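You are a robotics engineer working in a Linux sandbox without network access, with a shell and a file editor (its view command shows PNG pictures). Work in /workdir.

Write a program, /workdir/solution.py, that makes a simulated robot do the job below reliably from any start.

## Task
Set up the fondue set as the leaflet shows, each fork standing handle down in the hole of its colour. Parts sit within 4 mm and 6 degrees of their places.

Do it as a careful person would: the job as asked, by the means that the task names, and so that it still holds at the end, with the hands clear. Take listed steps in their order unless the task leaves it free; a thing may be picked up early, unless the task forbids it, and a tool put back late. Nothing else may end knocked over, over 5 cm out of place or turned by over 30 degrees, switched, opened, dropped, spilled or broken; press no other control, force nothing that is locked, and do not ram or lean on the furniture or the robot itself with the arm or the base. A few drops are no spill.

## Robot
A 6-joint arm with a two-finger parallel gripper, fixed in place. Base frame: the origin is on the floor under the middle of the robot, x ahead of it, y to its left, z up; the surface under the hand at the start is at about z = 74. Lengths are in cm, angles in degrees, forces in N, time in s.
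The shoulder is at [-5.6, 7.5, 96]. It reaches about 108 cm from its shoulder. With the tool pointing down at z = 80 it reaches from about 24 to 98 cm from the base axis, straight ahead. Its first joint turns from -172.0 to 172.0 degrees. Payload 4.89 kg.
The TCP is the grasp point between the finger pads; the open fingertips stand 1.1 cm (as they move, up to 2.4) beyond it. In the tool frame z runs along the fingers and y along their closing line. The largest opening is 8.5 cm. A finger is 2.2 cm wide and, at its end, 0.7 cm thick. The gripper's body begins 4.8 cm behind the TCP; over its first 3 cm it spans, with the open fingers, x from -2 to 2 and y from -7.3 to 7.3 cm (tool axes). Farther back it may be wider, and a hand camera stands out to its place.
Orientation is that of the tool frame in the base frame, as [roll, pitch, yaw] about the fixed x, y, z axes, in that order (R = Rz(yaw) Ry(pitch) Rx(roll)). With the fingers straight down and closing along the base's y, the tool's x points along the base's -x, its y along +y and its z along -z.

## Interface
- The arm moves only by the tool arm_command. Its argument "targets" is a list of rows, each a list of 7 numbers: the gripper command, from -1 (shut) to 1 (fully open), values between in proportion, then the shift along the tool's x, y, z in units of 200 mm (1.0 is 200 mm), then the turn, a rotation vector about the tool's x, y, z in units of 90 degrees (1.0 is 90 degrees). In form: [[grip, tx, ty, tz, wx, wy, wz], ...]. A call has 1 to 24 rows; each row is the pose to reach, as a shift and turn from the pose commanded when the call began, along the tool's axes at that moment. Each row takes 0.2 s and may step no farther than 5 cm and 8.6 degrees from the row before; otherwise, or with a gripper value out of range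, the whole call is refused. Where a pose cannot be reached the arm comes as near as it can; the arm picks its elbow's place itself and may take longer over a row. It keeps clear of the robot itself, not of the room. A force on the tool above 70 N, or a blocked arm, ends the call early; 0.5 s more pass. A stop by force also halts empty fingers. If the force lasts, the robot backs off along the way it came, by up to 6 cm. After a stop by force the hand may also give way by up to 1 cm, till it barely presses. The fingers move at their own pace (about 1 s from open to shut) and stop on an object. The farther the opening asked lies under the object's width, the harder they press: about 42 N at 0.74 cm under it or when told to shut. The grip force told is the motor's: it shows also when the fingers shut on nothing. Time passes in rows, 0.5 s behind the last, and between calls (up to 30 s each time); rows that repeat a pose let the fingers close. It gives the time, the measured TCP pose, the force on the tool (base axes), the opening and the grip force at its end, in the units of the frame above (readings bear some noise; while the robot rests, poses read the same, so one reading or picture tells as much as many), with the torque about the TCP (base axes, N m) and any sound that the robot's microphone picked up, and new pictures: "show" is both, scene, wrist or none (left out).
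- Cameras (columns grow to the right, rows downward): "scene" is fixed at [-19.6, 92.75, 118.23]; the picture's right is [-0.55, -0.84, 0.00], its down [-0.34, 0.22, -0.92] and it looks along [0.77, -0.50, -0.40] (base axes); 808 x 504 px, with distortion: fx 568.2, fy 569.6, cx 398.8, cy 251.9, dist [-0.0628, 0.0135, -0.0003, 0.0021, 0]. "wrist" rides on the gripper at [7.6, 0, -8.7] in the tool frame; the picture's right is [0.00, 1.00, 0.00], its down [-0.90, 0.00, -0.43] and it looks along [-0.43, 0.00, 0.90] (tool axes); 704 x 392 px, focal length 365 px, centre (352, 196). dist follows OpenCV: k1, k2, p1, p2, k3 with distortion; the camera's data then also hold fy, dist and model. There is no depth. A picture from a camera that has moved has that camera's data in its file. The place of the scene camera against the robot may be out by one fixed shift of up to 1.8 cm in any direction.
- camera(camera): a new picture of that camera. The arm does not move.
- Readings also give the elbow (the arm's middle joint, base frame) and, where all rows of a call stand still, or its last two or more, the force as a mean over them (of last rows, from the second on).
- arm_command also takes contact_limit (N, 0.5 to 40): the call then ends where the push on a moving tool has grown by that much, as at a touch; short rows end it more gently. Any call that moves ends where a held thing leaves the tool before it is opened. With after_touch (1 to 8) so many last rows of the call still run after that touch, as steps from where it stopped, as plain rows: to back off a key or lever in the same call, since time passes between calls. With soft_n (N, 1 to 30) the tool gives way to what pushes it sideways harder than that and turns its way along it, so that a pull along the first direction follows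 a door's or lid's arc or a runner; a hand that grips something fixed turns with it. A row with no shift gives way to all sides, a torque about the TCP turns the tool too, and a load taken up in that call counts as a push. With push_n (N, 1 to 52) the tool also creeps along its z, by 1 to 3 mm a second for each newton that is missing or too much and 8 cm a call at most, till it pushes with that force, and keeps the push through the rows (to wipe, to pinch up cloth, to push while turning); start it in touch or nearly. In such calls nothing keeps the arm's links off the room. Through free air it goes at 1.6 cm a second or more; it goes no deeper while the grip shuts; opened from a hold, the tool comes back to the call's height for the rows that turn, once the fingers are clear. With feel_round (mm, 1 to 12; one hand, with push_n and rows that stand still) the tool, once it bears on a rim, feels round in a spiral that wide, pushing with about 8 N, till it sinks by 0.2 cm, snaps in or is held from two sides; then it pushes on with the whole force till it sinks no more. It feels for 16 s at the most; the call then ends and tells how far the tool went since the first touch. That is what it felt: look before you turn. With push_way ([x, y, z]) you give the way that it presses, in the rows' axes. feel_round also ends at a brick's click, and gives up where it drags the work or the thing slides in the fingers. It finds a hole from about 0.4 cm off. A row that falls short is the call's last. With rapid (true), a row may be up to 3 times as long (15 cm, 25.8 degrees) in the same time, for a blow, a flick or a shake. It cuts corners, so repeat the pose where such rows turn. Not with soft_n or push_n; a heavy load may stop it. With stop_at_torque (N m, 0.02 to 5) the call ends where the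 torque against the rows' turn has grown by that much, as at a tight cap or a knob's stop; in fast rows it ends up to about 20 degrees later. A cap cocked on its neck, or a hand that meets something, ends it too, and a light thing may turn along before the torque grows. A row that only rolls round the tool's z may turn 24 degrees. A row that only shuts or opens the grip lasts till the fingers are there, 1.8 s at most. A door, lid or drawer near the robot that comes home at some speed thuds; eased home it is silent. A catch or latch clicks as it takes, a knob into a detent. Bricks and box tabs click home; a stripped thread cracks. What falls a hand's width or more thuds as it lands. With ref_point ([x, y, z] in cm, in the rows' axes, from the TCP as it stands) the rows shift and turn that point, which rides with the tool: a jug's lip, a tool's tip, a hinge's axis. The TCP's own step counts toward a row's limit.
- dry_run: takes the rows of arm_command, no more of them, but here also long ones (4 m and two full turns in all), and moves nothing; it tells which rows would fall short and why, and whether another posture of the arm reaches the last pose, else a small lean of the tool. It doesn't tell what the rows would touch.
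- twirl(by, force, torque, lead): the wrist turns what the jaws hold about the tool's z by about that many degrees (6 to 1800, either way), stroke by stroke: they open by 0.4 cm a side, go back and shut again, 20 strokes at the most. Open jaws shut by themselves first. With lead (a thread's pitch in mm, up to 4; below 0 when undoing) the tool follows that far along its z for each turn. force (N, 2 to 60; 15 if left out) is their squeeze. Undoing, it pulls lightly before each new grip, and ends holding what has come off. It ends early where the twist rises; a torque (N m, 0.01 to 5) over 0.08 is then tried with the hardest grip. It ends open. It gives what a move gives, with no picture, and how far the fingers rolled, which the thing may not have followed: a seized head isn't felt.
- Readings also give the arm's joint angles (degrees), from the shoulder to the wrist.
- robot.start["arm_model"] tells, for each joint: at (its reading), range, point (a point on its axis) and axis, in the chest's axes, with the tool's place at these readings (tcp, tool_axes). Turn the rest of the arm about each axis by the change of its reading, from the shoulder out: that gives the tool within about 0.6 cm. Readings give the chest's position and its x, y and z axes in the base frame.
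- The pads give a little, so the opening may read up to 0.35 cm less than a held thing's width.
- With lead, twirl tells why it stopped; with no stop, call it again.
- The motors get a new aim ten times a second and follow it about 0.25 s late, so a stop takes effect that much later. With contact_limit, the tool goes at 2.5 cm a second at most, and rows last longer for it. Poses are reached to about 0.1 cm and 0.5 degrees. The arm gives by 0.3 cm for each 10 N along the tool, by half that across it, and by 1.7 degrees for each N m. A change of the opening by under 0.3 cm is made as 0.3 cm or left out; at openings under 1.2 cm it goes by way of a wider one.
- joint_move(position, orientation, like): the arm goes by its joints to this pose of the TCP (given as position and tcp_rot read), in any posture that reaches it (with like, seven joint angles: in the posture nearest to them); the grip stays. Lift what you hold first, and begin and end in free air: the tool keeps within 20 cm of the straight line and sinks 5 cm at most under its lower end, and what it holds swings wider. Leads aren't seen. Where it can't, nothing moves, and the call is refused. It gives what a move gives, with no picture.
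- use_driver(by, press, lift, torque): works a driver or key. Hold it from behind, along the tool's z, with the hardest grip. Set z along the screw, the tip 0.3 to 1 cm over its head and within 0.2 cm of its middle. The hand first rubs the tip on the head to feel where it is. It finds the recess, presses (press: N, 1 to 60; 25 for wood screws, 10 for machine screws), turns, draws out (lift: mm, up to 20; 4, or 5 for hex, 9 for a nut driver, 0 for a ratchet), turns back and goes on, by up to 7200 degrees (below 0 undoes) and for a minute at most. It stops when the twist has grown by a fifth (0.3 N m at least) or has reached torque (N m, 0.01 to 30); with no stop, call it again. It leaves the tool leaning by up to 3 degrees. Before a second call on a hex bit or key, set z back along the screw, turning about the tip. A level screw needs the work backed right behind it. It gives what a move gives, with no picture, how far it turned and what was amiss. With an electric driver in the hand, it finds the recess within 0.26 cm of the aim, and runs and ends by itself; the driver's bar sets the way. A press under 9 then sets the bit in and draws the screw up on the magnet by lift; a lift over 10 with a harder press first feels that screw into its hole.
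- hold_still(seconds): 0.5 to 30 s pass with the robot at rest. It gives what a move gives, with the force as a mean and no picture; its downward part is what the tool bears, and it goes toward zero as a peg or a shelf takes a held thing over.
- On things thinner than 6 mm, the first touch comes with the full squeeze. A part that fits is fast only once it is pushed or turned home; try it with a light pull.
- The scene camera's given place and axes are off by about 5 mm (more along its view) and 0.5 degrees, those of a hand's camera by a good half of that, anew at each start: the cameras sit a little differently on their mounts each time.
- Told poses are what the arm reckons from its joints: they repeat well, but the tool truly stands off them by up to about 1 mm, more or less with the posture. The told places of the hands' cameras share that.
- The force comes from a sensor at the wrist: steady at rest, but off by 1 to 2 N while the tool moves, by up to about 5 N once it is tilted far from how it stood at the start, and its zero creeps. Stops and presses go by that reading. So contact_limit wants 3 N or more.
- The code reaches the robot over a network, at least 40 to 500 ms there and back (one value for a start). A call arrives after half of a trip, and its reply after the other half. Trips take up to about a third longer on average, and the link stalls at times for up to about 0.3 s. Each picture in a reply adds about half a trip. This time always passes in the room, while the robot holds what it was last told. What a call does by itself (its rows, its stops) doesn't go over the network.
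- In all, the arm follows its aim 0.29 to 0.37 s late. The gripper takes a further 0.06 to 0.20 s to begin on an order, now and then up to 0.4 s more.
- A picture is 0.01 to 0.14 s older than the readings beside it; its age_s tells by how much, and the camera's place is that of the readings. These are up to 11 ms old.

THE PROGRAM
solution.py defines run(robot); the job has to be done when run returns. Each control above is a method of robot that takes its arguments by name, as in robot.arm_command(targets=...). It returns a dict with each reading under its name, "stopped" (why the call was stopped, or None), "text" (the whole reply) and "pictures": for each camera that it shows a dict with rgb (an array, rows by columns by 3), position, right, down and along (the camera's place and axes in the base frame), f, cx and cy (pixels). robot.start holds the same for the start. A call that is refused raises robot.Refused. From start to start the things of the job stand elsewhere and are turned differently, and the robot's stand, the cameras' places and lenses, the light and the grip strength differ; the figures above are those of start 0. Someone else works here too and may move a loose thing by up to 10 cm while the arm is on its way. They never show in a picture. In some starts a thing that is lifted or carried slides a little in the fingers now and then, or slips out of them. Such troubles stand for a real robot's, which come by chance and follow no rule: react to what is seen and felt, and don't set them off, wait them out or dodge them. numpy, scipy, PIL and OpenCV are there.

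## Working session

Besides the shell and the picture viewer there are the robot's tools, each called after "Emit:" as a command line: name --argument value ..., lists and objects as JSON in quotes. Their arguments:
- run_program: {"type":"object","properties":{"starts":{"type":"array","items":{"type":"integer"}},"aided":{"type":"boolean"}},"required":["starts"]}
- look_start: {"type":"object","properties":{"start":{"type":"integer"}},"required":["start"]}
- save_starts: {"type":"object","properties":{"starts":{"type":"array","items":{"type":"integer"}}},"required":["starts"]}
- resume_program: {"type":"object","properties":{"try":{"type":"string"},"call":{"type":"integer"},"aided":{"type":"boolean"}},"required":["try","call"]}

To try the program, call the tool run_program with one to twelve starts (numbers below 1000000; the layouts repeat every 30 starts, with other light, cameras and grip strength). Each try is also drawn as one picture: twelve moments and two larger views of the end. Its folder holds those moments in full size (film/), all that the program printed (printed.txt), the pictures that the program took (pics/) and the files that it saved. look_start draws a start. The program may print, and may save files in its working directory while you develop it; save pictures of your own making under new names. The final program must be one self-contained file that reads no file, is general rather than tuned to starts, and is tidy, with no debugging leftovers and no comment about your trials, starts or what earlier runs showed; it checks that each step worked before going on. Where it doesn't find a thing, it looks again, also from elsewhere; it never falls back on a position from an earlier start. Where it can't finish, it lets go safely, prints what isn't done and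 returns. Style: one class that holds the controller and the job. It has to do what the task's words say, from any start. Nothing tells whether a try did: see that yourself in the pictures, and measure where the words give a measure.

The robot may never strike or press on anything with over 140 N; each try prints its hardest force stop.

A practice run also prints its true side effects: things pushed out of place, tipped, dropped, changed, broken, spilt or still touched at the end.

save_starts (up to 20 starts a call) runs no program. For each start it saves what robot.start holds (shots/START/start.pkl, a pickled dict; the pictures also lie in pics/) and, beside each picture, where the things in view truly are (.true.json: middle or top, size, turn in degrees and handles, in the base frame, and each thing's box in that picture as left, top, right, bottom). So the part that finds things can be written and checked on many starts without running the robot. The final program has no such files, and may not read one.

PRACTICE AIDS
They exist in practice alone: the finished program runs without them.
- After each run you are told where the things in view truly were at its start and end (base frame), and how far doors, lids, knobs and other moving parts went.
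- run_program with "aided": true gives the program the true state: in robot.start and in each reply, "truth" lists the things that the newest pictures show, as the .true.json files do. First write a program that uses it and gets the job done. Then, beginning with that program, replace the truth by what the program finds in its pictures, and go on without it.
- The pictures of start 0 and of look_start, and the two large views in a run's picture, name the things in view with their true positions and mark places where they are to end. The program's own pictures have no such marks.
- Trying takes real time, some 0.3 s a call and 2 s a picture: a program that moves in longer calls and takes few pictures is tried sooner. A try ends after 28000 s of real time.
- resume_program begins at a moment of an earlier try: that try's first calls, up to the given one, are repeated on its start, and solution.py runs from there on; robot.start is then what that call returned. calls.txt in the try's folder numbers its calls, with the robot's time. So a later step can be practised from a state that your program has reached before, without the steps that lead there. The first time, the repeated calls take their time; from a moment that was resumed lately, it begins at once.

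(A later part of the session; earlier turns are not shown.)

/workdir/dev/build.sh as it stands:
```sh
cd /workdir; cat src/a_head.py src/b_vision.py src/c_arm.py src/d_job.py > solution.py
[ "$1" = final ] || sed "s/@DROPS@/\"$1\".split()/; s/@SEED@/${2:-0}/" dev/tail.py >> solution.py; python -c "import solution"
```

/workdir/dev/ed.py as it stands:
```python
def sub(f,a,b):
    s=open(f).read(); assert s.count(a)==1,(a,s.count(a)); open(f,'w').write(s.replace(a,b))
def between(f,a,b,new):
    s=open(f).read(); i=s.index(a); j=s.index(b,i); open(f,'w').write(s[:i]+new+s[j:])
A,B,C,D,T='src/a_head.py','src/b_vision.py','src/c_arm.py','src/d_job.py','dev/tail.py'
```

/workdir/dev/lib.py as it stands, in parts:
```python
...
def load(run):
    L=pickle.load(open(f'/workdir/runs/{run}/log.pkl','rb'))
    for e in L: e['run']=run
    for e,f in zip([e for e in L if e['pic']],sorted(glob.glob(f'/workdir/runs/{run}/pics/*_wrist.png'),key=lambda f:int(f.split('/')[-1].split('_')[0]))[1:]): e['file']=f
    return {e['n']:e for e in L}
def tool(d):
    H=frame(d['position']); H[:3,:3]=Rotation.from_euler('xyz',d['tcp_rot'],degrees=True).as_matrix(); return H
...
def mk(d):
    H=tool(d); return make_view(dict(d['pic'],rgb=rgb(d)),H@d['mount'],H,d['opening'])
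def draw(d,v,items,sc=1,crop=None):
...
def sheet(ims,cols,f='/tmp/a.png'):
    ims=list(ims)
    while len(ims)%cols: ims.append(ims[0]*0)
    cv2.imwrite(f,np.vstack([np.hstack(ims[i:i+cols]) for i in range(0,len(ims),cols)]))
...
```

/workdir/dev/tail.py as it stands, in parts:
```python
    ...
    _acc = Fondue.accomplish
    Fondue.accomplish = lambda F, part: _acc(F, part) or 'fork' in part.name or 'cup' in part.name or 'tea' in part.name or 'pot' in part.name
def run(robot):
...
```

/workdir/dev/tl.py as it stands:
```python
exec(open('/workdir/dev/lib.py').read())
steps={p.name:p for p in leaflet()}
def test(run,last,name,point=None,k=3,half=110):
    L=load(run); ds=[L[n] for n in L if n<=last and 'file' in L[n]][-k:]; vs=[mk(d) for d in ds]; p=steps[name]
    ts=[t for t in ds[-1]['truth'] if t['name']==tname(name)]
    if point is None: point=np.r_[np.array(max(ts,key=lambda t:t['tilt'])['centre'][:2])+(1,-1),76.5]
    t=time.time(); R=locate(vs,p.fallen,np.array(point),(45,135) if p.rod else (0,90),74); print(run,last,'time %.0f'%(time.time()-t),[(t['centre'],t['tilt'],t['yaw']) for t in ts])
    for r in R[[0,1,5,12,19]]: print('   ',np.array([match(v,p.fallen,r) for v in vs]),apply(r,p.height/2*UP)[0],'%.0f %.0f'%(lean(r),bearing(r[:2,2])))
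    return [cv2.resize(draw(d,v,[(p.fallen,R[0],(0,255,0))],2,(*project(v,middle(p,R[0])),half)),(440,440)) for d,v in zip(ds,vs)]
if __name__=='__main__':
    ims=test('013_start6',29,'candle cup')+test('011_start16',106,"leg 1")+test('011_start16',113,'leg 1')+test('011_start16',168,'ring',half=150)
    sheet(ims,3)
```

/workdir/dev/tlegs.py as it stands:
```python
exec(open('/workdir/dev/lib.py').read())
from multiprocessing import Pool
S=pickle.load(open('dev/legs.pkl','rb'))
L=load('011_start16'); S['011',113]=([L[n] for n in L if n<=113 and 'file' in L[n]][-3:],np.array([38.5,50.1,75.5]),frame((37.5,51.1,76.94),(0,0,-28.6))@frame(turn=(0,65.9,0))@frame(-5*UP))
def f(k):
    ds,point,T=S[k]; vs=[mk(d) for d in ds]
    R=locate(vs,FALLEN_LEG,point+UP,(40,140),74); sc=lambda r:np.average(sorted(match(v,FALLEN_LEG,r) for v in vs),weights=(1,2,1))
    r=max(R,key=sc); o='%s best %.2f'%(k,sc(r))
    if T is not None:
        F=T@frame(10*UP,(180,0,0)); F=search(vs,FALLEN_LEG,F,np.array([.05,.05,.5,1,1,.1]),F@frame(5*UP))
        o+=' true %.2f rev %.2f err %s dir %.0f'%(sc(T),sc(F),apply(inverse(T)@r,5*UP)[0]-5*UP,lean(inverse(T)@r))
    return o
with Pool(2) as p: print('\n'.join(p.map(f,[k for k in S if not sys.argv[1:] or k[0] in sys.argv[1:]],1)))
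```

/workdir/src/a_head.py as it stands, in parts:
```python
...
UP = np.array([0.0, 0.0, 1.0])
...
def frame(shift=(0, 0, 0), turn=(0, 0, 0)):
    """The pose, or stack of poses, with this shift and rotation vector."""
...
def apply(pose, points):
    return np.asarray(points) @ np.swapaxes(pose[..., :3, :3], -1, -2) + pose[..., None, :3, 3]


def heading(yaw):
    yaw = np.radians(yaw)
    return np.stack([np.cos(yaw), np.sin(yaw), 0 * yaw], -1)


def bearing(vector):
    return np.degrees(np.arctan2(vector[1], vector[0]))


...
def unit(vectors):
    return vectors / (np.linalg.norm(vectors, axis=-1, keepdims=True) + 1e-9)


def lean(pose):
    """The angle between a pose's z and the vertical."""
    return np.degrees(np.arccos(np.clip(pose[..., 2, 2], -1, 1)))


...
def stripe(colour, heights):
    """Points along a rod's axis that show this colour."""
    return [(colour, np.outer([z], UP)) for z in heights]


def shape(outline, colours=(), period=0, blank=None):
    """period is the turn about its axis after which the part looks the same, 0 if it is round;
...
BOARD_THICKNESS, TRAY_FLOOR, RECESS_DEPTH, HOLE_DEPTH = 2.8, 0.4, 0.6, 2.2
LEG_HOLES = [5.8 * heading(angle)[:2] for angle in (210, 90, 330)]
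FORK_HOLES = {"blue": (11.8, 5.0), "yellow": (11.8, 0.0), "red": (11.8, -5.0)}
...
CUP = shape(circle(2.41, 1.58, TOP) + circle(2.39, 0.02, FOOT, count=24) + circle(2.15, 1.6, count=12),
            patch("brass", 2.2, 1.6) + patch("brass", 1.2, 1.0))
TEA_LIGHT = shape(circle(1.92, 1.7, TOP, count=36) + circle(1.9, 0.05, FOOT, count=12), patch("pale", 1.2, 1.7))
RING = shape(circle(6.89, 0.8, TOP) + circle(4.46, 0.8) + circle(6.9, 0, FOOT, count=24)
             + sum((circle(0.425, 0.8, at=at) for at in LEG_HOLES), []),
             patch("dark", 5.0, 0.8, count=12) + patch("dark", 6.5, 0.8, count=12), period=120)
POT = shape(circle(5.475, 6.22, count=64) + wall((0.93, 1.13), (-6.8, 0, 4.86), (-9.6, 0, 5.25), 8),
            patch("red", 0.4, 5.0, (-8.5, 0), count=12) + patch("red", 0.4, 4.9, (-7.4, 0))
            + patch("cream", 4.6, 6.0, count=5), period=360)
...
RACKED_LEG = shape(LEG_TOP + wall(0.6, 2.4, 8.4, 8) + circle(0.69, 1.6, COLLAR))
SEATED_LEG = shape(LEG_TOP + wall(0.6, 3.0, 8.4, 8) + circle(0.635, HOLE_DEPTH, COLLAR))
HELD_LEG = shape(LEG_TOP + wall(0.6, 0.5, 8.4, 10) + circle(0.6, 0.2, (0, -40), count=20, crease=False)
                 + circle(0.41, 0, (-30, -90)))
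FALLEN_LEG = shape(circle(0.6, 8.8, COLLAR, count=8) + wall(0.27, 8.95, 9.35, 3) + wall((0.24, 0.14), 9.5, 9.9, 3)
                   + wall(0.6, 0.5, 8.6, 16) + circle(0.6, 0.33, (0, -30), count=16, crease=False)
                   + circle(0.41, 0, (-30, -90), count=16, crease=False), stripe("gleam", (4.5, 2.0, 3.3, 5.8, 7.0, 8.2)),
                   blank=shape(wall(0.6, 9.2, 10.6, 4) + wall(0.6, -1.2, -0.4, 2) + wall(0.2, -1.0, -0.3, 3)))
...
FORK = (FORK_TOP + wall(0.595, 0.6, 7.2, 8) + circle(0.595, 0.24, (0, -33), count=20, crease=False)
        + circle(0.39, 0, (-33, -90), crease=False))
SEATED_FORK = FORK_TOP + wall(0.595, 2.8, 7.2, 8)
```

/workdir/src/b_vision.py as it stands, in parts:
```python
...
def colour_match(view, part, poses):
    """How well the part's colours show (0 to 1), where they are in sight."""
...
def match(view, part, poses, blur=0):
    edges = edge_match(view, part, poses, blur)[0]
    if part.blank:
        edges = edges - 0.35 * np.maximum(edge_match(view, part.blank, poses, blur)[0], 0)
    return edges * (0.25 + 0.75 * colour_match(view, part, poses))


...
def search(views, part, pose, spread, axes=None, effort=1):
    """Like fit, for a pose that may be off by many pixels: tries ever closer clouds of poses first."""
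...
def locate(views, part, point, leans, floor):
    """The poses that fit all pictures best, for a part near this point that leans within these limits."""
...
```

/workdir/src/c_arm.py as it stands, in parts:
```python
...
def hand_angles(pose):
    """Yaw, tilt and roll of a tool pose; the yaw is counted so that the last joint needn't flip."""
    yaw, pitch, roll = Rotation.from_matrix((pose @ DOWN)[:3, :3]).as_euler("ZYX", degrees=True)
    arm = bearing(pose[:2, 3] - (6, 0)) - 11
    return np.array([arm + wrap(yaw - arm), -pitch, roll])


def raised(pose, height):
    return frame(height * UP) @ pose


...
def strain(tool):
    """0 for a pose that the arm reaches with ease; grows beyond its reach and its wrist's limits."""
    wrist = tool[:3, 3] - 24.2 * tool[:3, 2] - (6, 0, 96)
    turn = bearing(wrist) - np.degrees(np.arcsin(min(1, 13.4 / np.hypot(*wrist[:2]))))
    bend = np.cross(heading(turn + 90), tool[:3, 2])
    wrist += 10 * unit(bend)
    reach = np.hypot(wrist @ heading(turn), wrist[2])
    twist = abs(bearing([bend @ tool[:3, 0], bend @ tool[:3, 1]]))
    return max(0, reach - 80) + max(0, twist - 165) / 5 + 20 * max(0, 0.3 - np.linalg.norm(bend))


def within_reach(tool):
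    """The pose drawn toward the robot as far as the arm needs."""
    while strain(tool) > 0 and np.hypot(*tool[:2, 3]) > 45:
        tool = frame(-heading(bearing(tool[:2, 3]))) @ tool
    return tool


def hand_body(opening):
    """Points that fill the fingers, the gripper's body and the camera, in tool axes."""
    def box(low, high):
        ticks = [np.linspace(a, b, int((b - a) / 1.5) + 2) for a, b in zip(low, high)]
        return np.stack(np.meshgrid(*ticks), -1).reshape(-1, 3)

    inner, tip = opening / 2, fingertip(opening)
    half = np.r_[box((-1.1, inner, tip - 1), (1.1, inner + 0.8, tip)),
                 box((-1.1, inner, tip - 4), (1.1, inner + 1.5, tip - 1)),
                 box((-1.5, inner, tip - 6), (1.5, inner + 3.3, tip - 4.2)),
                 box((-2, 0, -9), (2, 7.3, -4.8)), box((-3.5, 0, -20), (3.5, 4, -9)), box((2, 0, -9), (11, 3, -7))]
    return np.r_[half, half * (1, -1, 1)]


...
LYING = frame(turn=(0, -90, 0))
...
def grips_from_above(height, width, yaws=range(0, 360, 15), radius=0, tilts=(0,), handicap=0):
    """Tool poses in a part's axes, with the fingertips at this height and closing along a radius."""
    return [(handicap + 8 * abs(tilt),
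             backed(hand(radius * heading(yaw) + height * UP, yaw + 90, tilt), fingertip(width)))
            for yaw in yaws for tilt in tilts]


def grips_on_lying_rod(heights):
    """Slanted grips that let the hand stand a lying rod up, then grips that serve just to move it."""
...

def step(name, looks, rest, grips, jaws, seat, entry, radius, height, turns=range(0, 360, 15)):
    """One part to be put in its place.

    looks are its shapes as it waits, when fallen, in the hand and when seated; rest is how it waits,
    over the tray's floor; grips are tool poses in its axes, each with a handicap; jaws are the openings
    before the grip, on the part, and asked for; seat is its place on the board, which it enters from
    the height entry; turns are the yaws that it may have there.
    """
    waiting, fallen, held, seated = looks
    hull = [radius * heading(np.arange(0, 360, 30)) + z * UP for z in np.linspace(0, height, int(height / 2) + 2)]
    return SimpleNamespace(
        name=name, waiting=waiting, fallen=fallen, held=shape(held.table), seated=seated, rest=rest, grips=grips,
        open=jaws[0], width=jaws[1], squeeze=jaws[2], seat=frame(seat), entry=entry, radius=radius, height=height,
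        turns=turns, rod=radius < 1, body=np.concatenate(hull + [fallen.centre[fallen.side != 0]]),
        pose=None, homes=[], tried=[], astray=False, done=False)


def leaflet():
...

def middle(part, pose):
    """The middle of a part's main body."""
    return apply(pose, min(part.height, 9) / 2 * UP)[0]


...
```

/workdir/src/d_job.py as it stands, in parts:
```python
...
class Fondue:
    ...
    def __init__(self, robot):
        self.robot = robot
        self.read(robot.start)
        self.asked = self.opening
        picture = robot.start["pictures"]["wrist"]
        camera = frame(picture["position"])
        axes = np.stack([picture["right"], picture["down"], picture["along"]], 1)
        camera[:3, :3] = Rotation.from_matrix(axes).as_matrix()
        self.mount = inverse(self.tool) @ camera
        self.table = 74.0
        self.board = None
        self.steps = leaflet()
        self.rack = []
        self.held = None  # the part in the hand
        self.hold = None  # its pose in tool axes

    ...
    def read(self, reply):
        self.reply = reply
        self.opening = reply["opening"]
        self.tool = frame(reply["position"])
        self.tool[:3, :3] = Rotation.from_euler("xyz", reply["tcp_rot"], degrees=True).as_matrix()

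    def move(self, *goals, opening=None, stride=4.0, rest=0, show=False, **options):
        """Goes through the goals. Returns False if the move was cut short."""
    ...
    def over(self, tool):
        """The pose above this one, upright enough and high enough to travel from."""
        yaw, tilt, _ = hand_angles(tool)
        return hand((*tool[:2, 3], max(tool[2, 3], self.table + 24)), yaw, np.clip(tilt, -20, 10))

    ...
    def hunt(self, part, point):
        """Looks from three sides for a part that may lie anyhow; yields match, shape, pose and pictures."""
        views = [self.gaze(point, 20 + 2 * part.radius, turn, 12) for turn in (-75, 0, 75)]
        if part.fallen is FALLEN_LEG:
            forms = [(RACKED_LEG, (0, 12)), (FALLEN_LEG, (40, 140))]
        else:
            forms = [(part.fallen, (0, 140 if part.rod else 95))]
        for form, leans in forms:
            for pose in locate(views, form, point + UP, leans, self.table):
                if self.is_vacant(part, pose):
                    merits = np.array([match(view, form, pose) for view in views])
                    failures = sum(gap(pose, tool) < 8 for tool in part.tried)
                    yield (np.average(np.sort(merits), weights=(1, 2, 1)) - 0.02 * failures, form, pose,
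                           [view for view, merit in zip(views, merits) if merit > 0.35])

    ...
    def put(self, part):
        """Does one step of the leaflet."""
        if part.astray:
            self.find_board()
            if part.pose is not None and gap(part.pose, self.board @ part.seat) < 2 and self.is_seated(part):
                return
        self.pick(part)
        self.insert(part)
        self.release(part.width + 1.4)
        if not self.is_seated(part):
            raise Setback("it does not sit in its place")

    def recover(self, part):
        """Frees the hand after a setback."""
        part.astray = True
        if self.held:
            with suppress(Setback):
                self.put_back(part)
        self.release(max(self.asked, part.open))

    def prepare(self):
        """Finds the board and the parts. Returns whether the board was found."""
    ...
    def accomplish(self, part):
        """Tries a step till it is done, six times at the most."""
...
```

```bash
cd /workdir && python - <<'E'
exec(open('/workdir/dev/lib.py').read())
import glob,os
def reach(tool):
    wrist = tool[:3, 3] - 24.2 * tool[:3, 2] - (6, 0, 96)
    turn = bearing(wrist) - np.degrees(np.arcsin(min(1, 13.4 / np.hypot(*wrist[:2]))))
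    bend = np.cross(heading(turn + 90), tool[:3, 2])
    w0=wrist.copy()
    wrist += 10 * unit(bend)
    return np.hypot(wrist @ heading(turn), wrist[2]), np.hypot(*w0[:2]), w0[2]
R=[]
for r in sorted(glob.glob('runs/01[3-7]*')):
    r=os.path.basename(r)
    L=load(r)
    bad=[int(l.split()[0][1:]) for l in open(f'runs/{r}/out.txt') if 'REACH' in l]
    for n,d in L.items():
        H=tool(d); R.append((*reach(H),r,n,n in bad,H[:3,3],hand_angles(H).round(),d.get('joint angles',d.get('joint_angles'))))
R.sort(key=lambda e:e[0])
for e in R[:22]: print(np.round(e[:3],1),*e[3:])
print([ (np.round(e[:3],1),e[3],e[4],e[6],e[7],e[8]) for e in R if e[5] and e[0]<60][-5:])
E
```

```text
[14.8 25.9 10.8] 017_start24 283 True [42.33 11.48 86.55] [36. 33.  0.] [-22.9, -8.2, 0.0, 159.6, 170.1, 62.1, -54.1]
[15.  26.5 10. ] 017_start24 272 True [42.44 11.49 85.39] [36. 32.  0.] [-21.7, -4.5, 0.0, 159.4, 173.0, 63.6, -53.1]
[15.  26.5 10. ] 017_start24 273 False [42.45 11.49 85.39] [36. 32.  0.] [-21.7, -4.5, 0.0, 159.3, 173.0, 63.6, -53.1]
[15.1 26.9  9.3] 017_start24 282 False [43.2  12.06 84.99] [36. 33.  0.] [-20.7, -0.2, 0.0, 159.3, 178.8, 62.9, -51.8]
[15.1 26.9  9.3] 017_start24 281 True [43.2  12.07 84.99] [36. 33.  0.] [-20.7, -0.2, 0.0, 159.3, 178.8, 62.9, -51.7]
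[15.9 23.7 15. ] 017_start24 274 False [39.81  9.66 90.45] [36. 32.  0.] [-29.3, -29.3, 0.0, 158.0, 143.0, 61.4, -61.3]
[16.2 28.5  7.4] 017_start24 391 False [37.07 13.74 81.48] [-26.  25.  -0.] [11.7, 8.7, 0.0, 157.5, 186.3, 105.0, 34.9]
[16.3 28.9  4.6] 017_start24 392 False [38.18 13.32 78.72] [-26.  25.   0.] [10.1, 19.2, 0.0, 157.5, 197.8, 104.3, 33.4]
[16.8 29.4  2.6] 017_start24 394 False [39.   12.82 76.72] [-26.  25.  -0.] [9.1, 26.3, 0.0, 156.6, 204.1, 104.3, 32.2]
[16.8 29.4  2.6] 017_start24 395 False [39.01 12.82 76.72] [-26.  25.  -0.] [9.1, 26.3, 0.0, 156.6, 204.1, 104.3, 32.2]
[16.9 29.4  2.5] 017_start24 393 False [39.14 12.77 76.61] [-26.  25.  -0.] [9.0, 26.6, 0.0, 156.5, 204.4, 104.2, 32.1]
[17.1 29.4  6.6] 017_start24 396 False [39.01 12.8  80.72] [-26.  25.  -0.] [9.1, 12.7, 0.0, 156.3, 190.2, 104.3, 32.2]
[21.3 31.1 13.9] 017_start24 265 False [44.45 14.66 87.94] [11. 25.  0.] [-1.5, -3.6, 0.0, 150.2, 171.1, 84.7, -11.4]
[22.2 33.6  8.5] 017_start24 263 False [47.04 15.13 82.57] [11. 25.  0.] [-0.5, 12.6, 0.0, 148.8, 186.0, 85.1, -10.4]
[22.2 33.6  8.5] 017_start24 264 False [47.04 15.13 82.57] [11. 25.  0.] [-0.5, 12.6, 0.0, 148.8, 186.0, 85.1, -10.5]
[23.5 31.6 16. ] 017_start24 389 False [40.48 12.07 88.29] [17. 12. -0.] [-5.3, -12.6, 0.0, 146.9, 145.4, 85.7, -21.6]
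[28.4 37.1 15.9] 017_start24 305 False [44.85 16.42 88.21] [20. 12. -0.] [2.2, -2.8, 0.0, 139.6, 148.5, 86.4, -17.6]
[28.5 36.6 16. ] 017_start24 388 False [40.92 13.18 88.28] [-59.  12.   0.] [7.0, -5.4, 0.0, 139.5, 139.3, 100.8, 65.1]
[28.7 36.  16.1] 017_start24 390 False [41.34 11.42 88.39] [92. 12. -0.] [-11.6, -8.6, 0.0, 139.2, 128.0, 78.4, -103.6]
[28.8 40.2  8.4] 017_start24 313 False [46.24 15.94 82.52] [-45.  25.   0.] [15.7, 14.4, 0.0, 139.0, 166.9, 111.7, 57.6]
[29.1 37.9 15.8] 017_start24 270 False [46.33 14.69 88.13] [18. 12. -0.] [-0.4, -1.5, 0.0, 138.4, 148.4, 86.4, -17.6]
[29.1 37.7 16.2] 017_start24 288 False [46.21 14.6  88.54] [18. 12. -0.] [-0.4, -2.3, 0.0, 138.4, 147.6, 86.4, -17.7]
[(array([14.8, 25.9, 10.8]), '017_start24', 283, array([42.33, 11.48, 86.55]), array([36., 33.,  0.]), [-22.9, -8.2, 0.0, 159.6, 170.1, 62.1, -54.1]), (array([15. , 26.5, 10. ]), '017_start24', 272, array([42.44, 11.49, 85.39]), array([36., 32.,  0.]), [-21.7, -4.5, 0.0, 159.4, 173.0, 63.6, -53.1]), (array([15.1, 26.9,  9.3]), '017_start24', 281, array([43.2 , 12.07, 84.99]), array([36., 33.,  0.]), [-20.7, -0.2, 0.0, 159.3, 178.8, 62.9, -51.7])]
```

```bash
cd /workdir && python - <<'E'
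exec(open('dev/ed.py').read())
sub(C,"""    return max(0, reach - 80) + max(0, twist - 165) / 5 + 20 * max(0, 0.3 - np.linalg.norm(bend))""",
"""    return max(0, reach - 80, 17 - reach) + max(0, twist - 165) / 5 + 20 * max(0, 0.3 - np.linalg.norm(bend))""")
between(C,"def within_reach","def hand_body",'''def within_reach(tool):
    """The pose drawn toward the middle of the arm's range as far as the arm needs."""
    while strain(tool) > 0 and abs(excess := np.hypot(*tool[:2, 3]) - 50) > 1:
        tool = frame(-np.sign(excess) * heading(bearing(tool[:2, 3]))) @ tool
    return tool


''')
sub(D,"forms = [(part.fallen, (0, 140 if part.rod else 95))]","forms = [(part.fallen, (0, 140 if part.rod else 95 if part.radius < 3 else 60))]")
E
python --version; sed -n '/def accomplish/,$p' src/d_job.py; python - <<'E'
exec(open('/workdir/dev/lib.py').read())
steps={p.name:p for p in leaflet()}
for run,last,pt in (('017_start24',217,None),('017_start22',191,(50.55,47.41,86.52)),('017_start22',194,(48.66,47.04,89.78)),('016_start19',284,None)):
    import re
    l=[l for l in open(f'/workdir/runs/{run}/out.txt') if l.startswith(f'HUNT #{last} ')][0]; print(l.strip())
    pt=np.array(re.search(r'\[(.*?)\]',l).group(1).split(),float)
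    L=load(run); ds=[L[n] for n in L if n<=last and 'file' in L[n]][-3:]; vs=[mk(d) for d in ds]; p=steps['pot']
    t=[t for t in ds[-1]['truth'] if t['name']=='fondue pot'][0]
    R=locate(vs,p.fallen,pt+UP,(0,60),74)
    for r in R[[0,1,5]]: print('   ',np.array([match(v,p.fallen,r) for v in vs]),apply(r,(-2.4,0,3.2))[0]-t['centre'],'%.0f/%s %.0f/%s'%(lean(r),t['tilt'],bearing(r[:2,0]),t['yaw']))
E
```

```text
Python 3.13.15
    def accomplish(self, part):
        """Tries a step till it is done, six times at the most."""
        for _ in range(6):
            try:
                self.put(part)
                part.done = True
                break
            except Setback as setback:
                print(f"{part.name}: {setback}")
                self.recover(part)
        return part.done

    def work(self):
        if self.prepare():
            for part in self.steps:
                if not self.accomplish(part):
                    break
        self.move(self.over(self.tool))
        left = [part.name for part in self.steps if not part.done]
        print("Not done: " + ", ".join(left) if left else "The fondue set is set up.")


def run(robot):
    Fondue(robot).work()
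HUNT #217 [52.52 35.17 77.84] 0.89 [0.91 0.82 0.92] err [-1.47 -0.18  1.86] lean 79.4/10 yaw -144.7/-64.0 lean 79 to 35 10s
    [0.9  0.91 0.76] [-0.19 -0.03  0.04] 10/10 -60/-64.0
    [0.88 0.91 0.77] [-0.2  -0.01  0.03] 10/10 -60/-64.0
    [0.89 0.9  0.77] [-0.25 -0.07  0.1 ] 10/10 -60/-64.0
HUNT #191 [50.55 47.41 86.52] 0.78 [0.83 0.76 0.76] err [-2.31 -0.04  2.22] lean 90.3/26 yaw -130.1/-44.0 lean 90 to 50 10s
    [0.77 0.92 0.59] [-0.04  0.   -0.01] 25/26 -44/-44.0
    [0.76 0.93 0.57] [-0.06  0.   -0.05] 26/26 -44/-44.0
    [0.73 0.88 0.51] [-0.1  -0.05  0.13] 26/26 -46/-44.0
HUNT #194 [48.66 47.04 89.78] 0.86 [0.91 0.83 0.84] err [-1.94 -0.31  2.25] lean 89.4/26 yaw -128.0/-44.0 lean 89 to 52 10s
    [0.77 0.89 0.69] [-0.06  0.16 -0.27] 23/26 -44/-44.0
    [0.78 0.92 0.65] [-0.01 -0.07  0.08] 26/26 -45/-44.0
    [0.78 0.88 0.57] [ 0.15  0.04 -0.13] 26/26 -45/-44.0
HUNT #284 [43.21 53.96 76.98] 0.72 [0.76 0.8  0.55] err [ 2.66 -3.16  2.15] lean 31.4/30 yaw 143.2/-63.0 lean 31 to 151 10s
    [0.53 0.56 0.68] [ 2.55 -3.2   2.2 ] 30/30 141/-63.0
    [0.51 0.56 0.67] [ 2.17 -3.6   2.13] 30/30 126/-63.0
    [0.71 0.11 0.44] [ 1.16 -0.32 -1.04] 42/30 -62/-63.0
```

```bash
cd /workdir && python - <<'E'
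exec(open('/workdir/dev/lib.py').read())
steps={p.name:p for p in leaflet()}
run,last='016_start19',284
pt=np.array([43.21,53.96,76.98])
L=load(run); ds=[L[n] for n in L if n<=last and 'file' in L[n]][-3:]; vs=[mk(d) for d in ds]; p=steps['pot']
R=locate(vs,p.fallen,pt+UP,(0,60),74)
sheet([draw(d,v,[(p.fallen,R[0],(0,255,0))]) for d,v in zip(ds,vs)],2)
print([colour_match(v,p.fallen,R[0]) for v in vs])
E
```

```text
[np.float32(0.45598942), np.float32(0.5), np.float32(0.9597835)]
```

View /tmp/a.png

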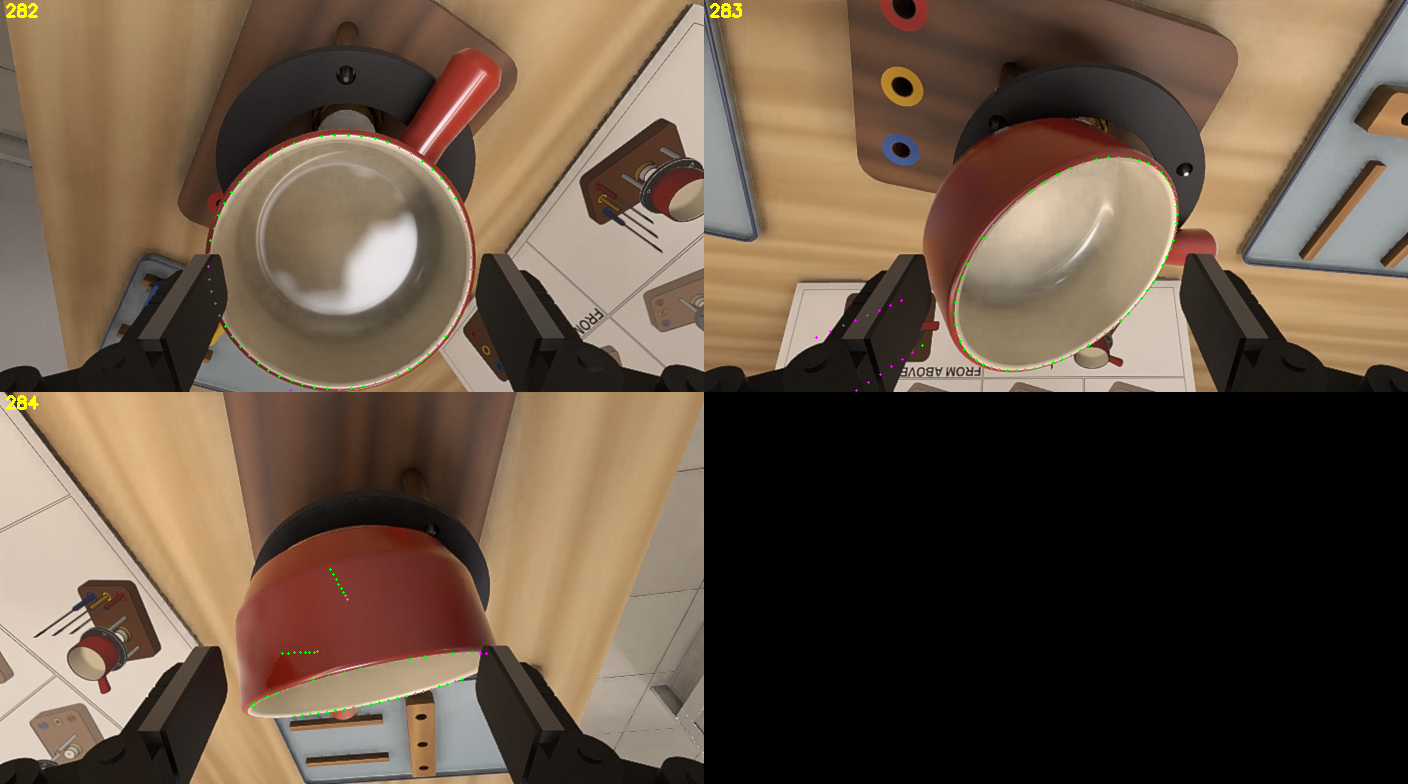

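```bash
cd /workdir && python - <<'E'
exec(open('dev/ed.py').read())
between(C,"def step(name","def middle(",'''def make_part(name, looks, rest, grips, jaws, seat, entry, radius, height, turns=range(0, 360, 15)):
    """One part to be put in its place.

    looks are its shapes as it waits, when fallen, in the hand and when seated; rest is how it waits,
    over the tray's floor; grips are tool poses in its axes, each with a handicap; jaws are the openings
    before the grip, on the part, and asked for; seat is its place on the board, which it enters from
    the height entry; turns are the yaws that it may have there.
    """
    waiting, fallen, held, seated = looks
    hull = [radius * heading(np.arange(0, 360, 30)) + z * UP for z in np.linspace(0, height, int(height / 2) + 2)]
    return SimpleNamespace(
        name=name, waiting=waiting, fallen=fallen, held=shape(held.table), seated=seated, rest=rest, grips=grips,
        open=jaws[0], width=jaws[1], squeeze=jaws[2], seat=frame(seat), entry=entry, radius=radius, height=height,
        turns=turns, rod=radius < 1, body=np.concatenate(hull + [fallen.centre[fallen.side != 0]]),
        pose=None, homes=[], tried=[], astray=False, done=False)


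def leaflet():
    """The steps in their order, each as a list of parts."""
    askew = (0, 25, -25, -50)
    cup = make_part("candle cup", [CUP] * 4, frame(), grips_from_above(0.8, 4.8, tilts=askew), (6.8, 4.8, 4.0),
                    (0, 0, -RECESS_DEPTH), RECESS_DEPTH, 2.4, 1.6)
    light = make_part("tea light", [TEA_LIGHT] * 4, frame(), grips_from_above(1.0, 3.8, tilts=askew), (5.8, 3.8, 3.4),
                      (0, 0, 0.3), 0.7, 1.9, 1.7)
    legs = [make_part(f"leg {number}", [RACKED_LEG, FALLEN_LEG, HELD_LEG, SEATED_LEG], frame(),
                      grips_from_above(5.4, 1.2) + grips_on_lying_rod((5.8, 7.4, 4.8)), (3.2, 1.2, 0),
                      (*hole, -HOLE_DEPTH), HOLE_DEPTH, 0.6, 10)
            for number, hole in enumerate(LEG_HOLES, 1)]
    ring = make_part("ring", [RING] * 4, frame(0.9 * UP), grips_from_above(0.1, 2.5, (30, 150, 270), 5.675)
                     + grips_from_above(0.1, 2.5, range(0, 360, 60), 5.675, handicap=150),
                     (4.5, 2.5, 0), (0, 0, 6.6), 1.2, 6.9, 0.8, turns=(0, 120, 240))
    pot = make_part("pot", [POT] * 4, frame(), grips_from_above(3.9, 0.6, (0,), 5.4)
                    + grips_from_above(3.9, 0.6, (-80, -40, 40, 80), 5.4, handicap=250),
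                    (3.0, 0.6, 0), (0, 0, 6.6), 0.9, 5.7, 6.4, turns=(0,))
    forks = [make_part(f"{colour} fork", [shape(FORK, stripe(colour, (4.0, 1.0, 2.5, 5.5, 7.2)))] * 3
                       + [shape(SEATED_FORK, stripe(colour, (3.5, 5.0, 6.5)))], raised(LYING, 1.6),
                       grips_on_lying_rod((5.8, 4.8)), (2.8, 1.15, 0),
                       (*hole, -HOLE_DEPTH), HOLE_DEPTH, 0.6, 19.2, turns=range(-60, 65, 5))
             for colour, hole in FORK_HOLES.items()]
    return [[cup], [light], legs, [ring], [pot], forks]


''')
s=open(D).read().replace("self.steps = leaflet()","self.leaflet = leaflet()\n        self.parts = sum(self.leaflet, [])").replace("self.steps","self.parts"); open(D,'w').write(s)
between(D,"    def accomplish","        self.move(self.over(self.tool))\n        left",'''    def accomplish(self, step):
        """Does one step of the leaflet. Its parts take turns, as one may lie in another's way."""
        for part in step * 3:
            for _ in range(2):
                if not part.done:
                    try:
                        self.put(part)
                        part.done = True
                    except Setback as setback:
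                        print(f"{part.name}: {setback}")
                        self.recover(part)
        return all(part.done for part in step)

    def work(self):
        if self.prepare():
            for step in self.leaflet:
                if not self.accomplish(step):
                    break
''')
sub(D,'"""Does one step of the leaflet."""','"""Puts one part in its place."""')
s=open(T).read().replace("F.steps","F.parts"); 
s=s.replace("lambda F, part: _acc(F, part) or 'fork' in part.name or 'cup' in part.name or 'tea' in part.name or 'pot' in part.name","lambda F, st: _acc(F, st) or 'cup' in st[0].name or 'tea' in st[0].name or 'pot' in st[0].name")
open(T,'w').write(s)
for f in ('dev/tl.py','dev/tlegs.py','dev/legset.py'):
    s=open(f).read().replace("for p in leaflet()","for p in sum(leaflet(),[])"); open(f,'w').write(s)
E
sh dev/build.sh; awk 'length>120{print FILENAME": "FNR": "length}' src/*.py
```

```text
src/a_head.py: 136: 122
src/c_arm.py: 34: 121
src/d_job.py: 419: 123
```

Emit:
run_program --starts '[25,26,27,28,29]' --aided true

```text
start 25: the program ran to its end; ended at 602 s after 214 calls; force stops 0; side effects: none; picture: runs/018_start25/film.png
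truly, at the start (base frame, cm): fondue board middle [47.6, 54.4, 75.4], turned -42.0 degrees; stand leg middle [17.5, 80.1, 79.4], turned -43.0 degrees; stand leg middle [21.9, 76.0, 79.4], turned -43.0 degrees; stand leg middle [26.3, 71.8, 79.4], turned -43.0 degrees; candle cup middle [12.8, 73.6, 75.2], turned -43.0 degrees; tea light middle [20.0, 66.7, 75.2], turned -43.0 degrees; pot ring middle [28.8, 83.2, 75.7], turned -43.0 degrees; fondue pot middle [76.3, 35.3, 77.6], turned -50.0 degrees; red fondue fork middle [64.2, 25.6, 76.0], turned 131.0 degrees; yellow fondue fork middle [67.3, 28.2, 76.0], turned 131.0 degrees; blue fondue fork middle [61.1, 23.1, 76.0], turned 131.0 degrees
truly, at the end (base frame, cm): fondue board middle [47.6, 54.4, 75.4], turned -42.0 degrees; stand leg middle [47.2, 50.8, 79.6], turned -70.0 degrees; stand leg middle [49.3, 60.7, 79.6], turned -86.0 degrees; stand leg middle [39.7, 57.6, 79.6], turned -101.0 degrees; candle cup middle [45.4, 56.5, 77.0], turned -113.0 degrees; tea light middle [45.4, 56.4, 77.9], turned -70.0 degrees; pot ring middle [45.4, 56.3, 83.8], turned -42.0 degrees; fondue pot middle [43.5, 57.8, 86.6], turned -42.0 degrees; red fondue fork middle [50.8, 44.7, 84.2], turned 138.0 degrees; yellow fondue fork middle [54.2, 48.5, 84.2], turned 138.0 degrees; blue fondue fork middle [57.5, 52.2, 84.2], turned 138.0 degrees; pot tray middle [70.9, 30.9, 75.1], turned -50.0 degrees; fondue set leaflet middle [71.5, 75.9, 87.3], turned -43.0 degrees
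candle cup: it slipped out of the fingers
The fondue set is set up.

start 26: the program ran to its end; ended at 698 s after 228 calls; force stops 0; side effects: none; picture: runs/018_start26/film.png
truly, at the start (base frame, cm): fondue board middle [47.1, 41.1, 75.4], turned -44.0 degrees; stand leg middle [18.5, 64.0, 79.4], turned -41.0 degrees; stand leg middle [23.0, 60.0, 79.4], turned -41.0 degrees; stand leg middle [27.6, 56.1, 79.4], turned -41.0 degrees; candle cup middle [14.0, 57.3, 75.2], turned -41.0 degrees; tea light middle [21.5, 50.7, 75.2], turned -41.0 degrees; pot ring middle [29.6, 67.5, 75.7], turned -41.0 degrees; fondue pot middle [72.1, 22.2, 77.6], turned -34.0 degrees; red fondue fork middle [63.3, 9.5, 76.0], turned 148.0 degrees; yellow fondue fork middle [65.5, 12.8, 76.0], turned 148.0 degrees; blue fondue fork middle [61.1, 6.2, 76.0], turned 148.0 degrees
truly, at the end (base frame, cm): fondue board middle [47.1, 41.1, 75.4], turned -44.0 degrees; stand leg middle [46.6, 37.6, 79.6], turned -56.0 degrees; stand leg middle [49.0, 47.4, 79.6], turned -85.0 degrees; stand leg middle [39.3, 44.6, 79.6], turned -89.0 degrees; candle cup middle [45.0, 43.2, 77.0], turned -20.0 degrees; tea light middle [45.0, 43.2, 77.9], turned -55.0 degrees; pot ring middle [45.1, 43.2, 83.8], turned -45.0 degrees; fondue pot middle [43.4, 44.9, 86.6], turned -46.0 degrees; red fondue fork middle [50.0, 31.4, 84.2], turned 136.0 degrees; yellow fondue fork middle [53.5, 34.9, 84.2], turned 136.0 degrees; blue fondue fork middle [56.9, 38.5, 84.2], turned 136.0 degrees; pot tray middle [68.2, 16.5, 75.1], turned -34.0 degrees; fondue set leaflet middle [68.8, 64.5, 87.3], turned -50.0 degrees
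candle cup: it slipped out of the fingers
The fondue set is set up.

start 27: the program ran to its end; ended at 642 s after 225 calls; force stops 0; side effects: none; picture: runs/018_start27/film.png
truly, at the start (base frame, cm): fondue board middle [46.6, 51.4, 75.4], turned -40.0 degrees; stand leg middle [14.9, 76.1, 79.4], turned -54.0 degrees; stand leg middle [18.5, 71.3, 79.4], turned -54.0 degrees; stand leg middle [22.0, 66.4, 79.4], turned -54.0 degrees; candle cup middle [9.1, 70.6, 75.2], turned -54.0 degrees; tea light middle [15.0, 62.5, 75.2], turned -54.0 degrees; pot ring middle [26.6, 77.2, 75.7], turned -54.0 degrees; fondue pot middle [69.2, 34.0, 77.6], turned -43.0 degrees; red fondue fork middle [58.4, 22.8, 76.0], turned 139.0 degrees; yellow fondue fork middle [61.2, 25.8, 76.0], turned 139.0 degrees; blue fondue fork middle [55.7, 19.9, 76.0], turned 139.0 degrees; burner tray middle [20.1, 72.4, 75.0], turned -54.0 degrees
truly, at the end (base frame, cm): fondue board middle [46.6, 51.4, 75.4], turned -40.0 degrees; stand leg middle [46.2, 47.8, 79.6], turned -79.0 degrees; stand leg middle [48.0, 57.8, 79.6], turned -79.0 degrees; stand leg middle [38.5, 54.4, 79.6], turned -79.0 degrees; candle cup middle [44.2, 53.3, 77.0], turned -95.0 degrees; tea light middle [44.2, 53.3, 77.9], turned -40.0 degrees; pot ring middle [44.3, 53.3, 83.8], turned -40.0 degrees; fondue pot middle [42.3, 54.8, 86.6], turned -39.0 degrees; red fondue fork middle [50.1, 41.8, 84.2], turned 140.0 degrees; yellow fondue fork middle [53.3, 45.7, 84.2], turned 139.0 degrees; blue fondue fork middle [56.6, 49.5, 84.2], turned 140.0 degrees; pot tray middle [64.4, 28.9, 75.1], turned -43.0 degrees; fondue set leaflet middle [66.7, 72.4, 87.3], turned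 -31.0 degrees
tea light: the fingers did not close on it
The fondue set is set up.

start 28: the program ran to its end; ended at 568 s after 217 calls; force stops 0; side effects: none; picture: runs/018_start28/film.png
truly, at the start (base frame, cm): fondue board middle [45.6, 50.9, 75.4], turned -49.0 degrees; stand leg middle [18.4, 77.6, 79.4], turned -71.0 degrees; stand leg middle [20.3, 71.9, 79.4], turned -71.0 degrees; stand leg middle [22.3, 66.2, 79.4], turned -71.0 degrees; candle cup middle [11.1, 74.0, 75.2], turned -71.0 degrees; tea light middle [14.4, 64.6, 75.2], turned -71.0 degrees; pot ring middle [29.8, 75.1, 75.7], turned -71.0 degrees; fondue pot middle [69.4, 30.9, 77.6], turned -44.0 degrees; red fondue fork middle [58.3, 20.0, 76.0], turned 137.0 degrees; yellow fondue fork middle [61.1, 22.9, 76.0], turned 137.0 degrees; blue fondue fork middle [55.5, 17.2, 76.0], turned 137.0 degrees; burner tray middle [22.2, 72.5, 75.0], turned -71.0 degrees
truly, at the end (base frame, cm): fondue board middle [45.6, 50.9, 75.4], turned -49.0 degrees; stand leg middle [44.8, 47.4, 79.6], turned -90.0 degrees; stand leg middle [48.0, 56.9, 79.6], turned -105.0 degrees; stand leg middle [38.1, 55.0, 79.6], turned -120.0 degrees; candle cup middle [43.6, 53.2, 77.0], turned -104.0 degrees; tea light middle [43.7, 53.1, 77.9], turned -90.0 degrees; pot ring middle [43.7, 53.2, 83.8], turned -49.0 degrees; fondue pot middle [42.1, 55.0, 86.6], turned -49.0 degrees; red fondue fork middle [47.7, 40.9, 84.2], turned 131.0 degrees; yellow fondue fork middle [51.4, 44.2, 84.2], turned 131.0 degrees; blue fondue fork middle [55.2, 47.5, 84.2], turned 131.0 degrees; pot tray middle [64.4, 26.0, 75.1], turned -44.0 degrees; fondue set leaflet middle [66.4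, 72.1, 87.3], turned -48.0 degrees
The fondue set is set up.

start 29: the program ran to its end; ended at 642 s after 212 calls; force stops 0; side effects: none; picture: runs/018_start29/film.png
truly, at the start (base frame, cm): fondue board middle [48.7, 40.3, 75.4], turned -65.0 degrees; stand leg middle [18.4, 63.0, 79.4], turned -36.0 degrees; stand leg middle [23.2, 59.5, 79.4], turned -36.0 degrees; stand leg middle [28.1, 56.0, 79.4], turned -36.0 degrees; candle cup middle [14.5, 55.9, 75.2], turned -36.0 degrees; tea light middle [22.6, 50.1, 75.2], turned -36.0 degrees; pot ring middle [29.1, 67.6, 75.7], turned -36.0 degrees; fondue pot middle [74.6, 23.1, 77.6], turned -43.0 degrees; red fondue fork middle [63.8, 11.9, 76.0], turned 139.0 degrees; yellow fondue fork middle [66.6, 14.9, 76.0], turned 139.0 degrees; blue fondue fork middle [61.1, 9.0, 76.0], turned 139.0 degrees; pot tray middle [69.8, 18.0, 75.1], turned -43.0 degrees; fondue set leaflet middle [69.3, 63.9, 87.3], turned -42.0 degrees
truly, at the end (base frame, cm): fondue board middle [48.7, 40.2, 75.4], turned -65.0 degrees; stand leg middle [46.9, 37.2, 79.6], turned -71.0 degrees; stand leg middle [52.6, 45.4, 79.6], turned -101.0 degrees; stand leg middle [42.6, 46.3, 79.6], turned -101.0 degrees; candle cup middle [47.4, 43.0, 77.0], turned -76.0 degrees; tea light middle [47.3, 42.9, 77.9], turned -71.0 degrees; pot ring middle [47.5, 43.0, 83.8], turned -65.0 degrees; fondue pot middle [46.3, 45.1, 86.6], turned -65.0 degrees; red fondue fork middle [48.0, 30.2, 84.2], turned 115.0 degrees; yellow fondue fork middle [52.5, 32.3, 84.2], turned 115.0 degrees; blue fondue fork middle [56.9, 34.4, 84.2], turned 116.0 degrees; pot tray middle [69.8, 18.0, 75.1], turned -43.0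 degrees; fondue set leaflet middle [69.3, 63.9, 87.3], turned -42.0 degrees
candle cup: the fingers did not close on it
The fondue set is set up.
```

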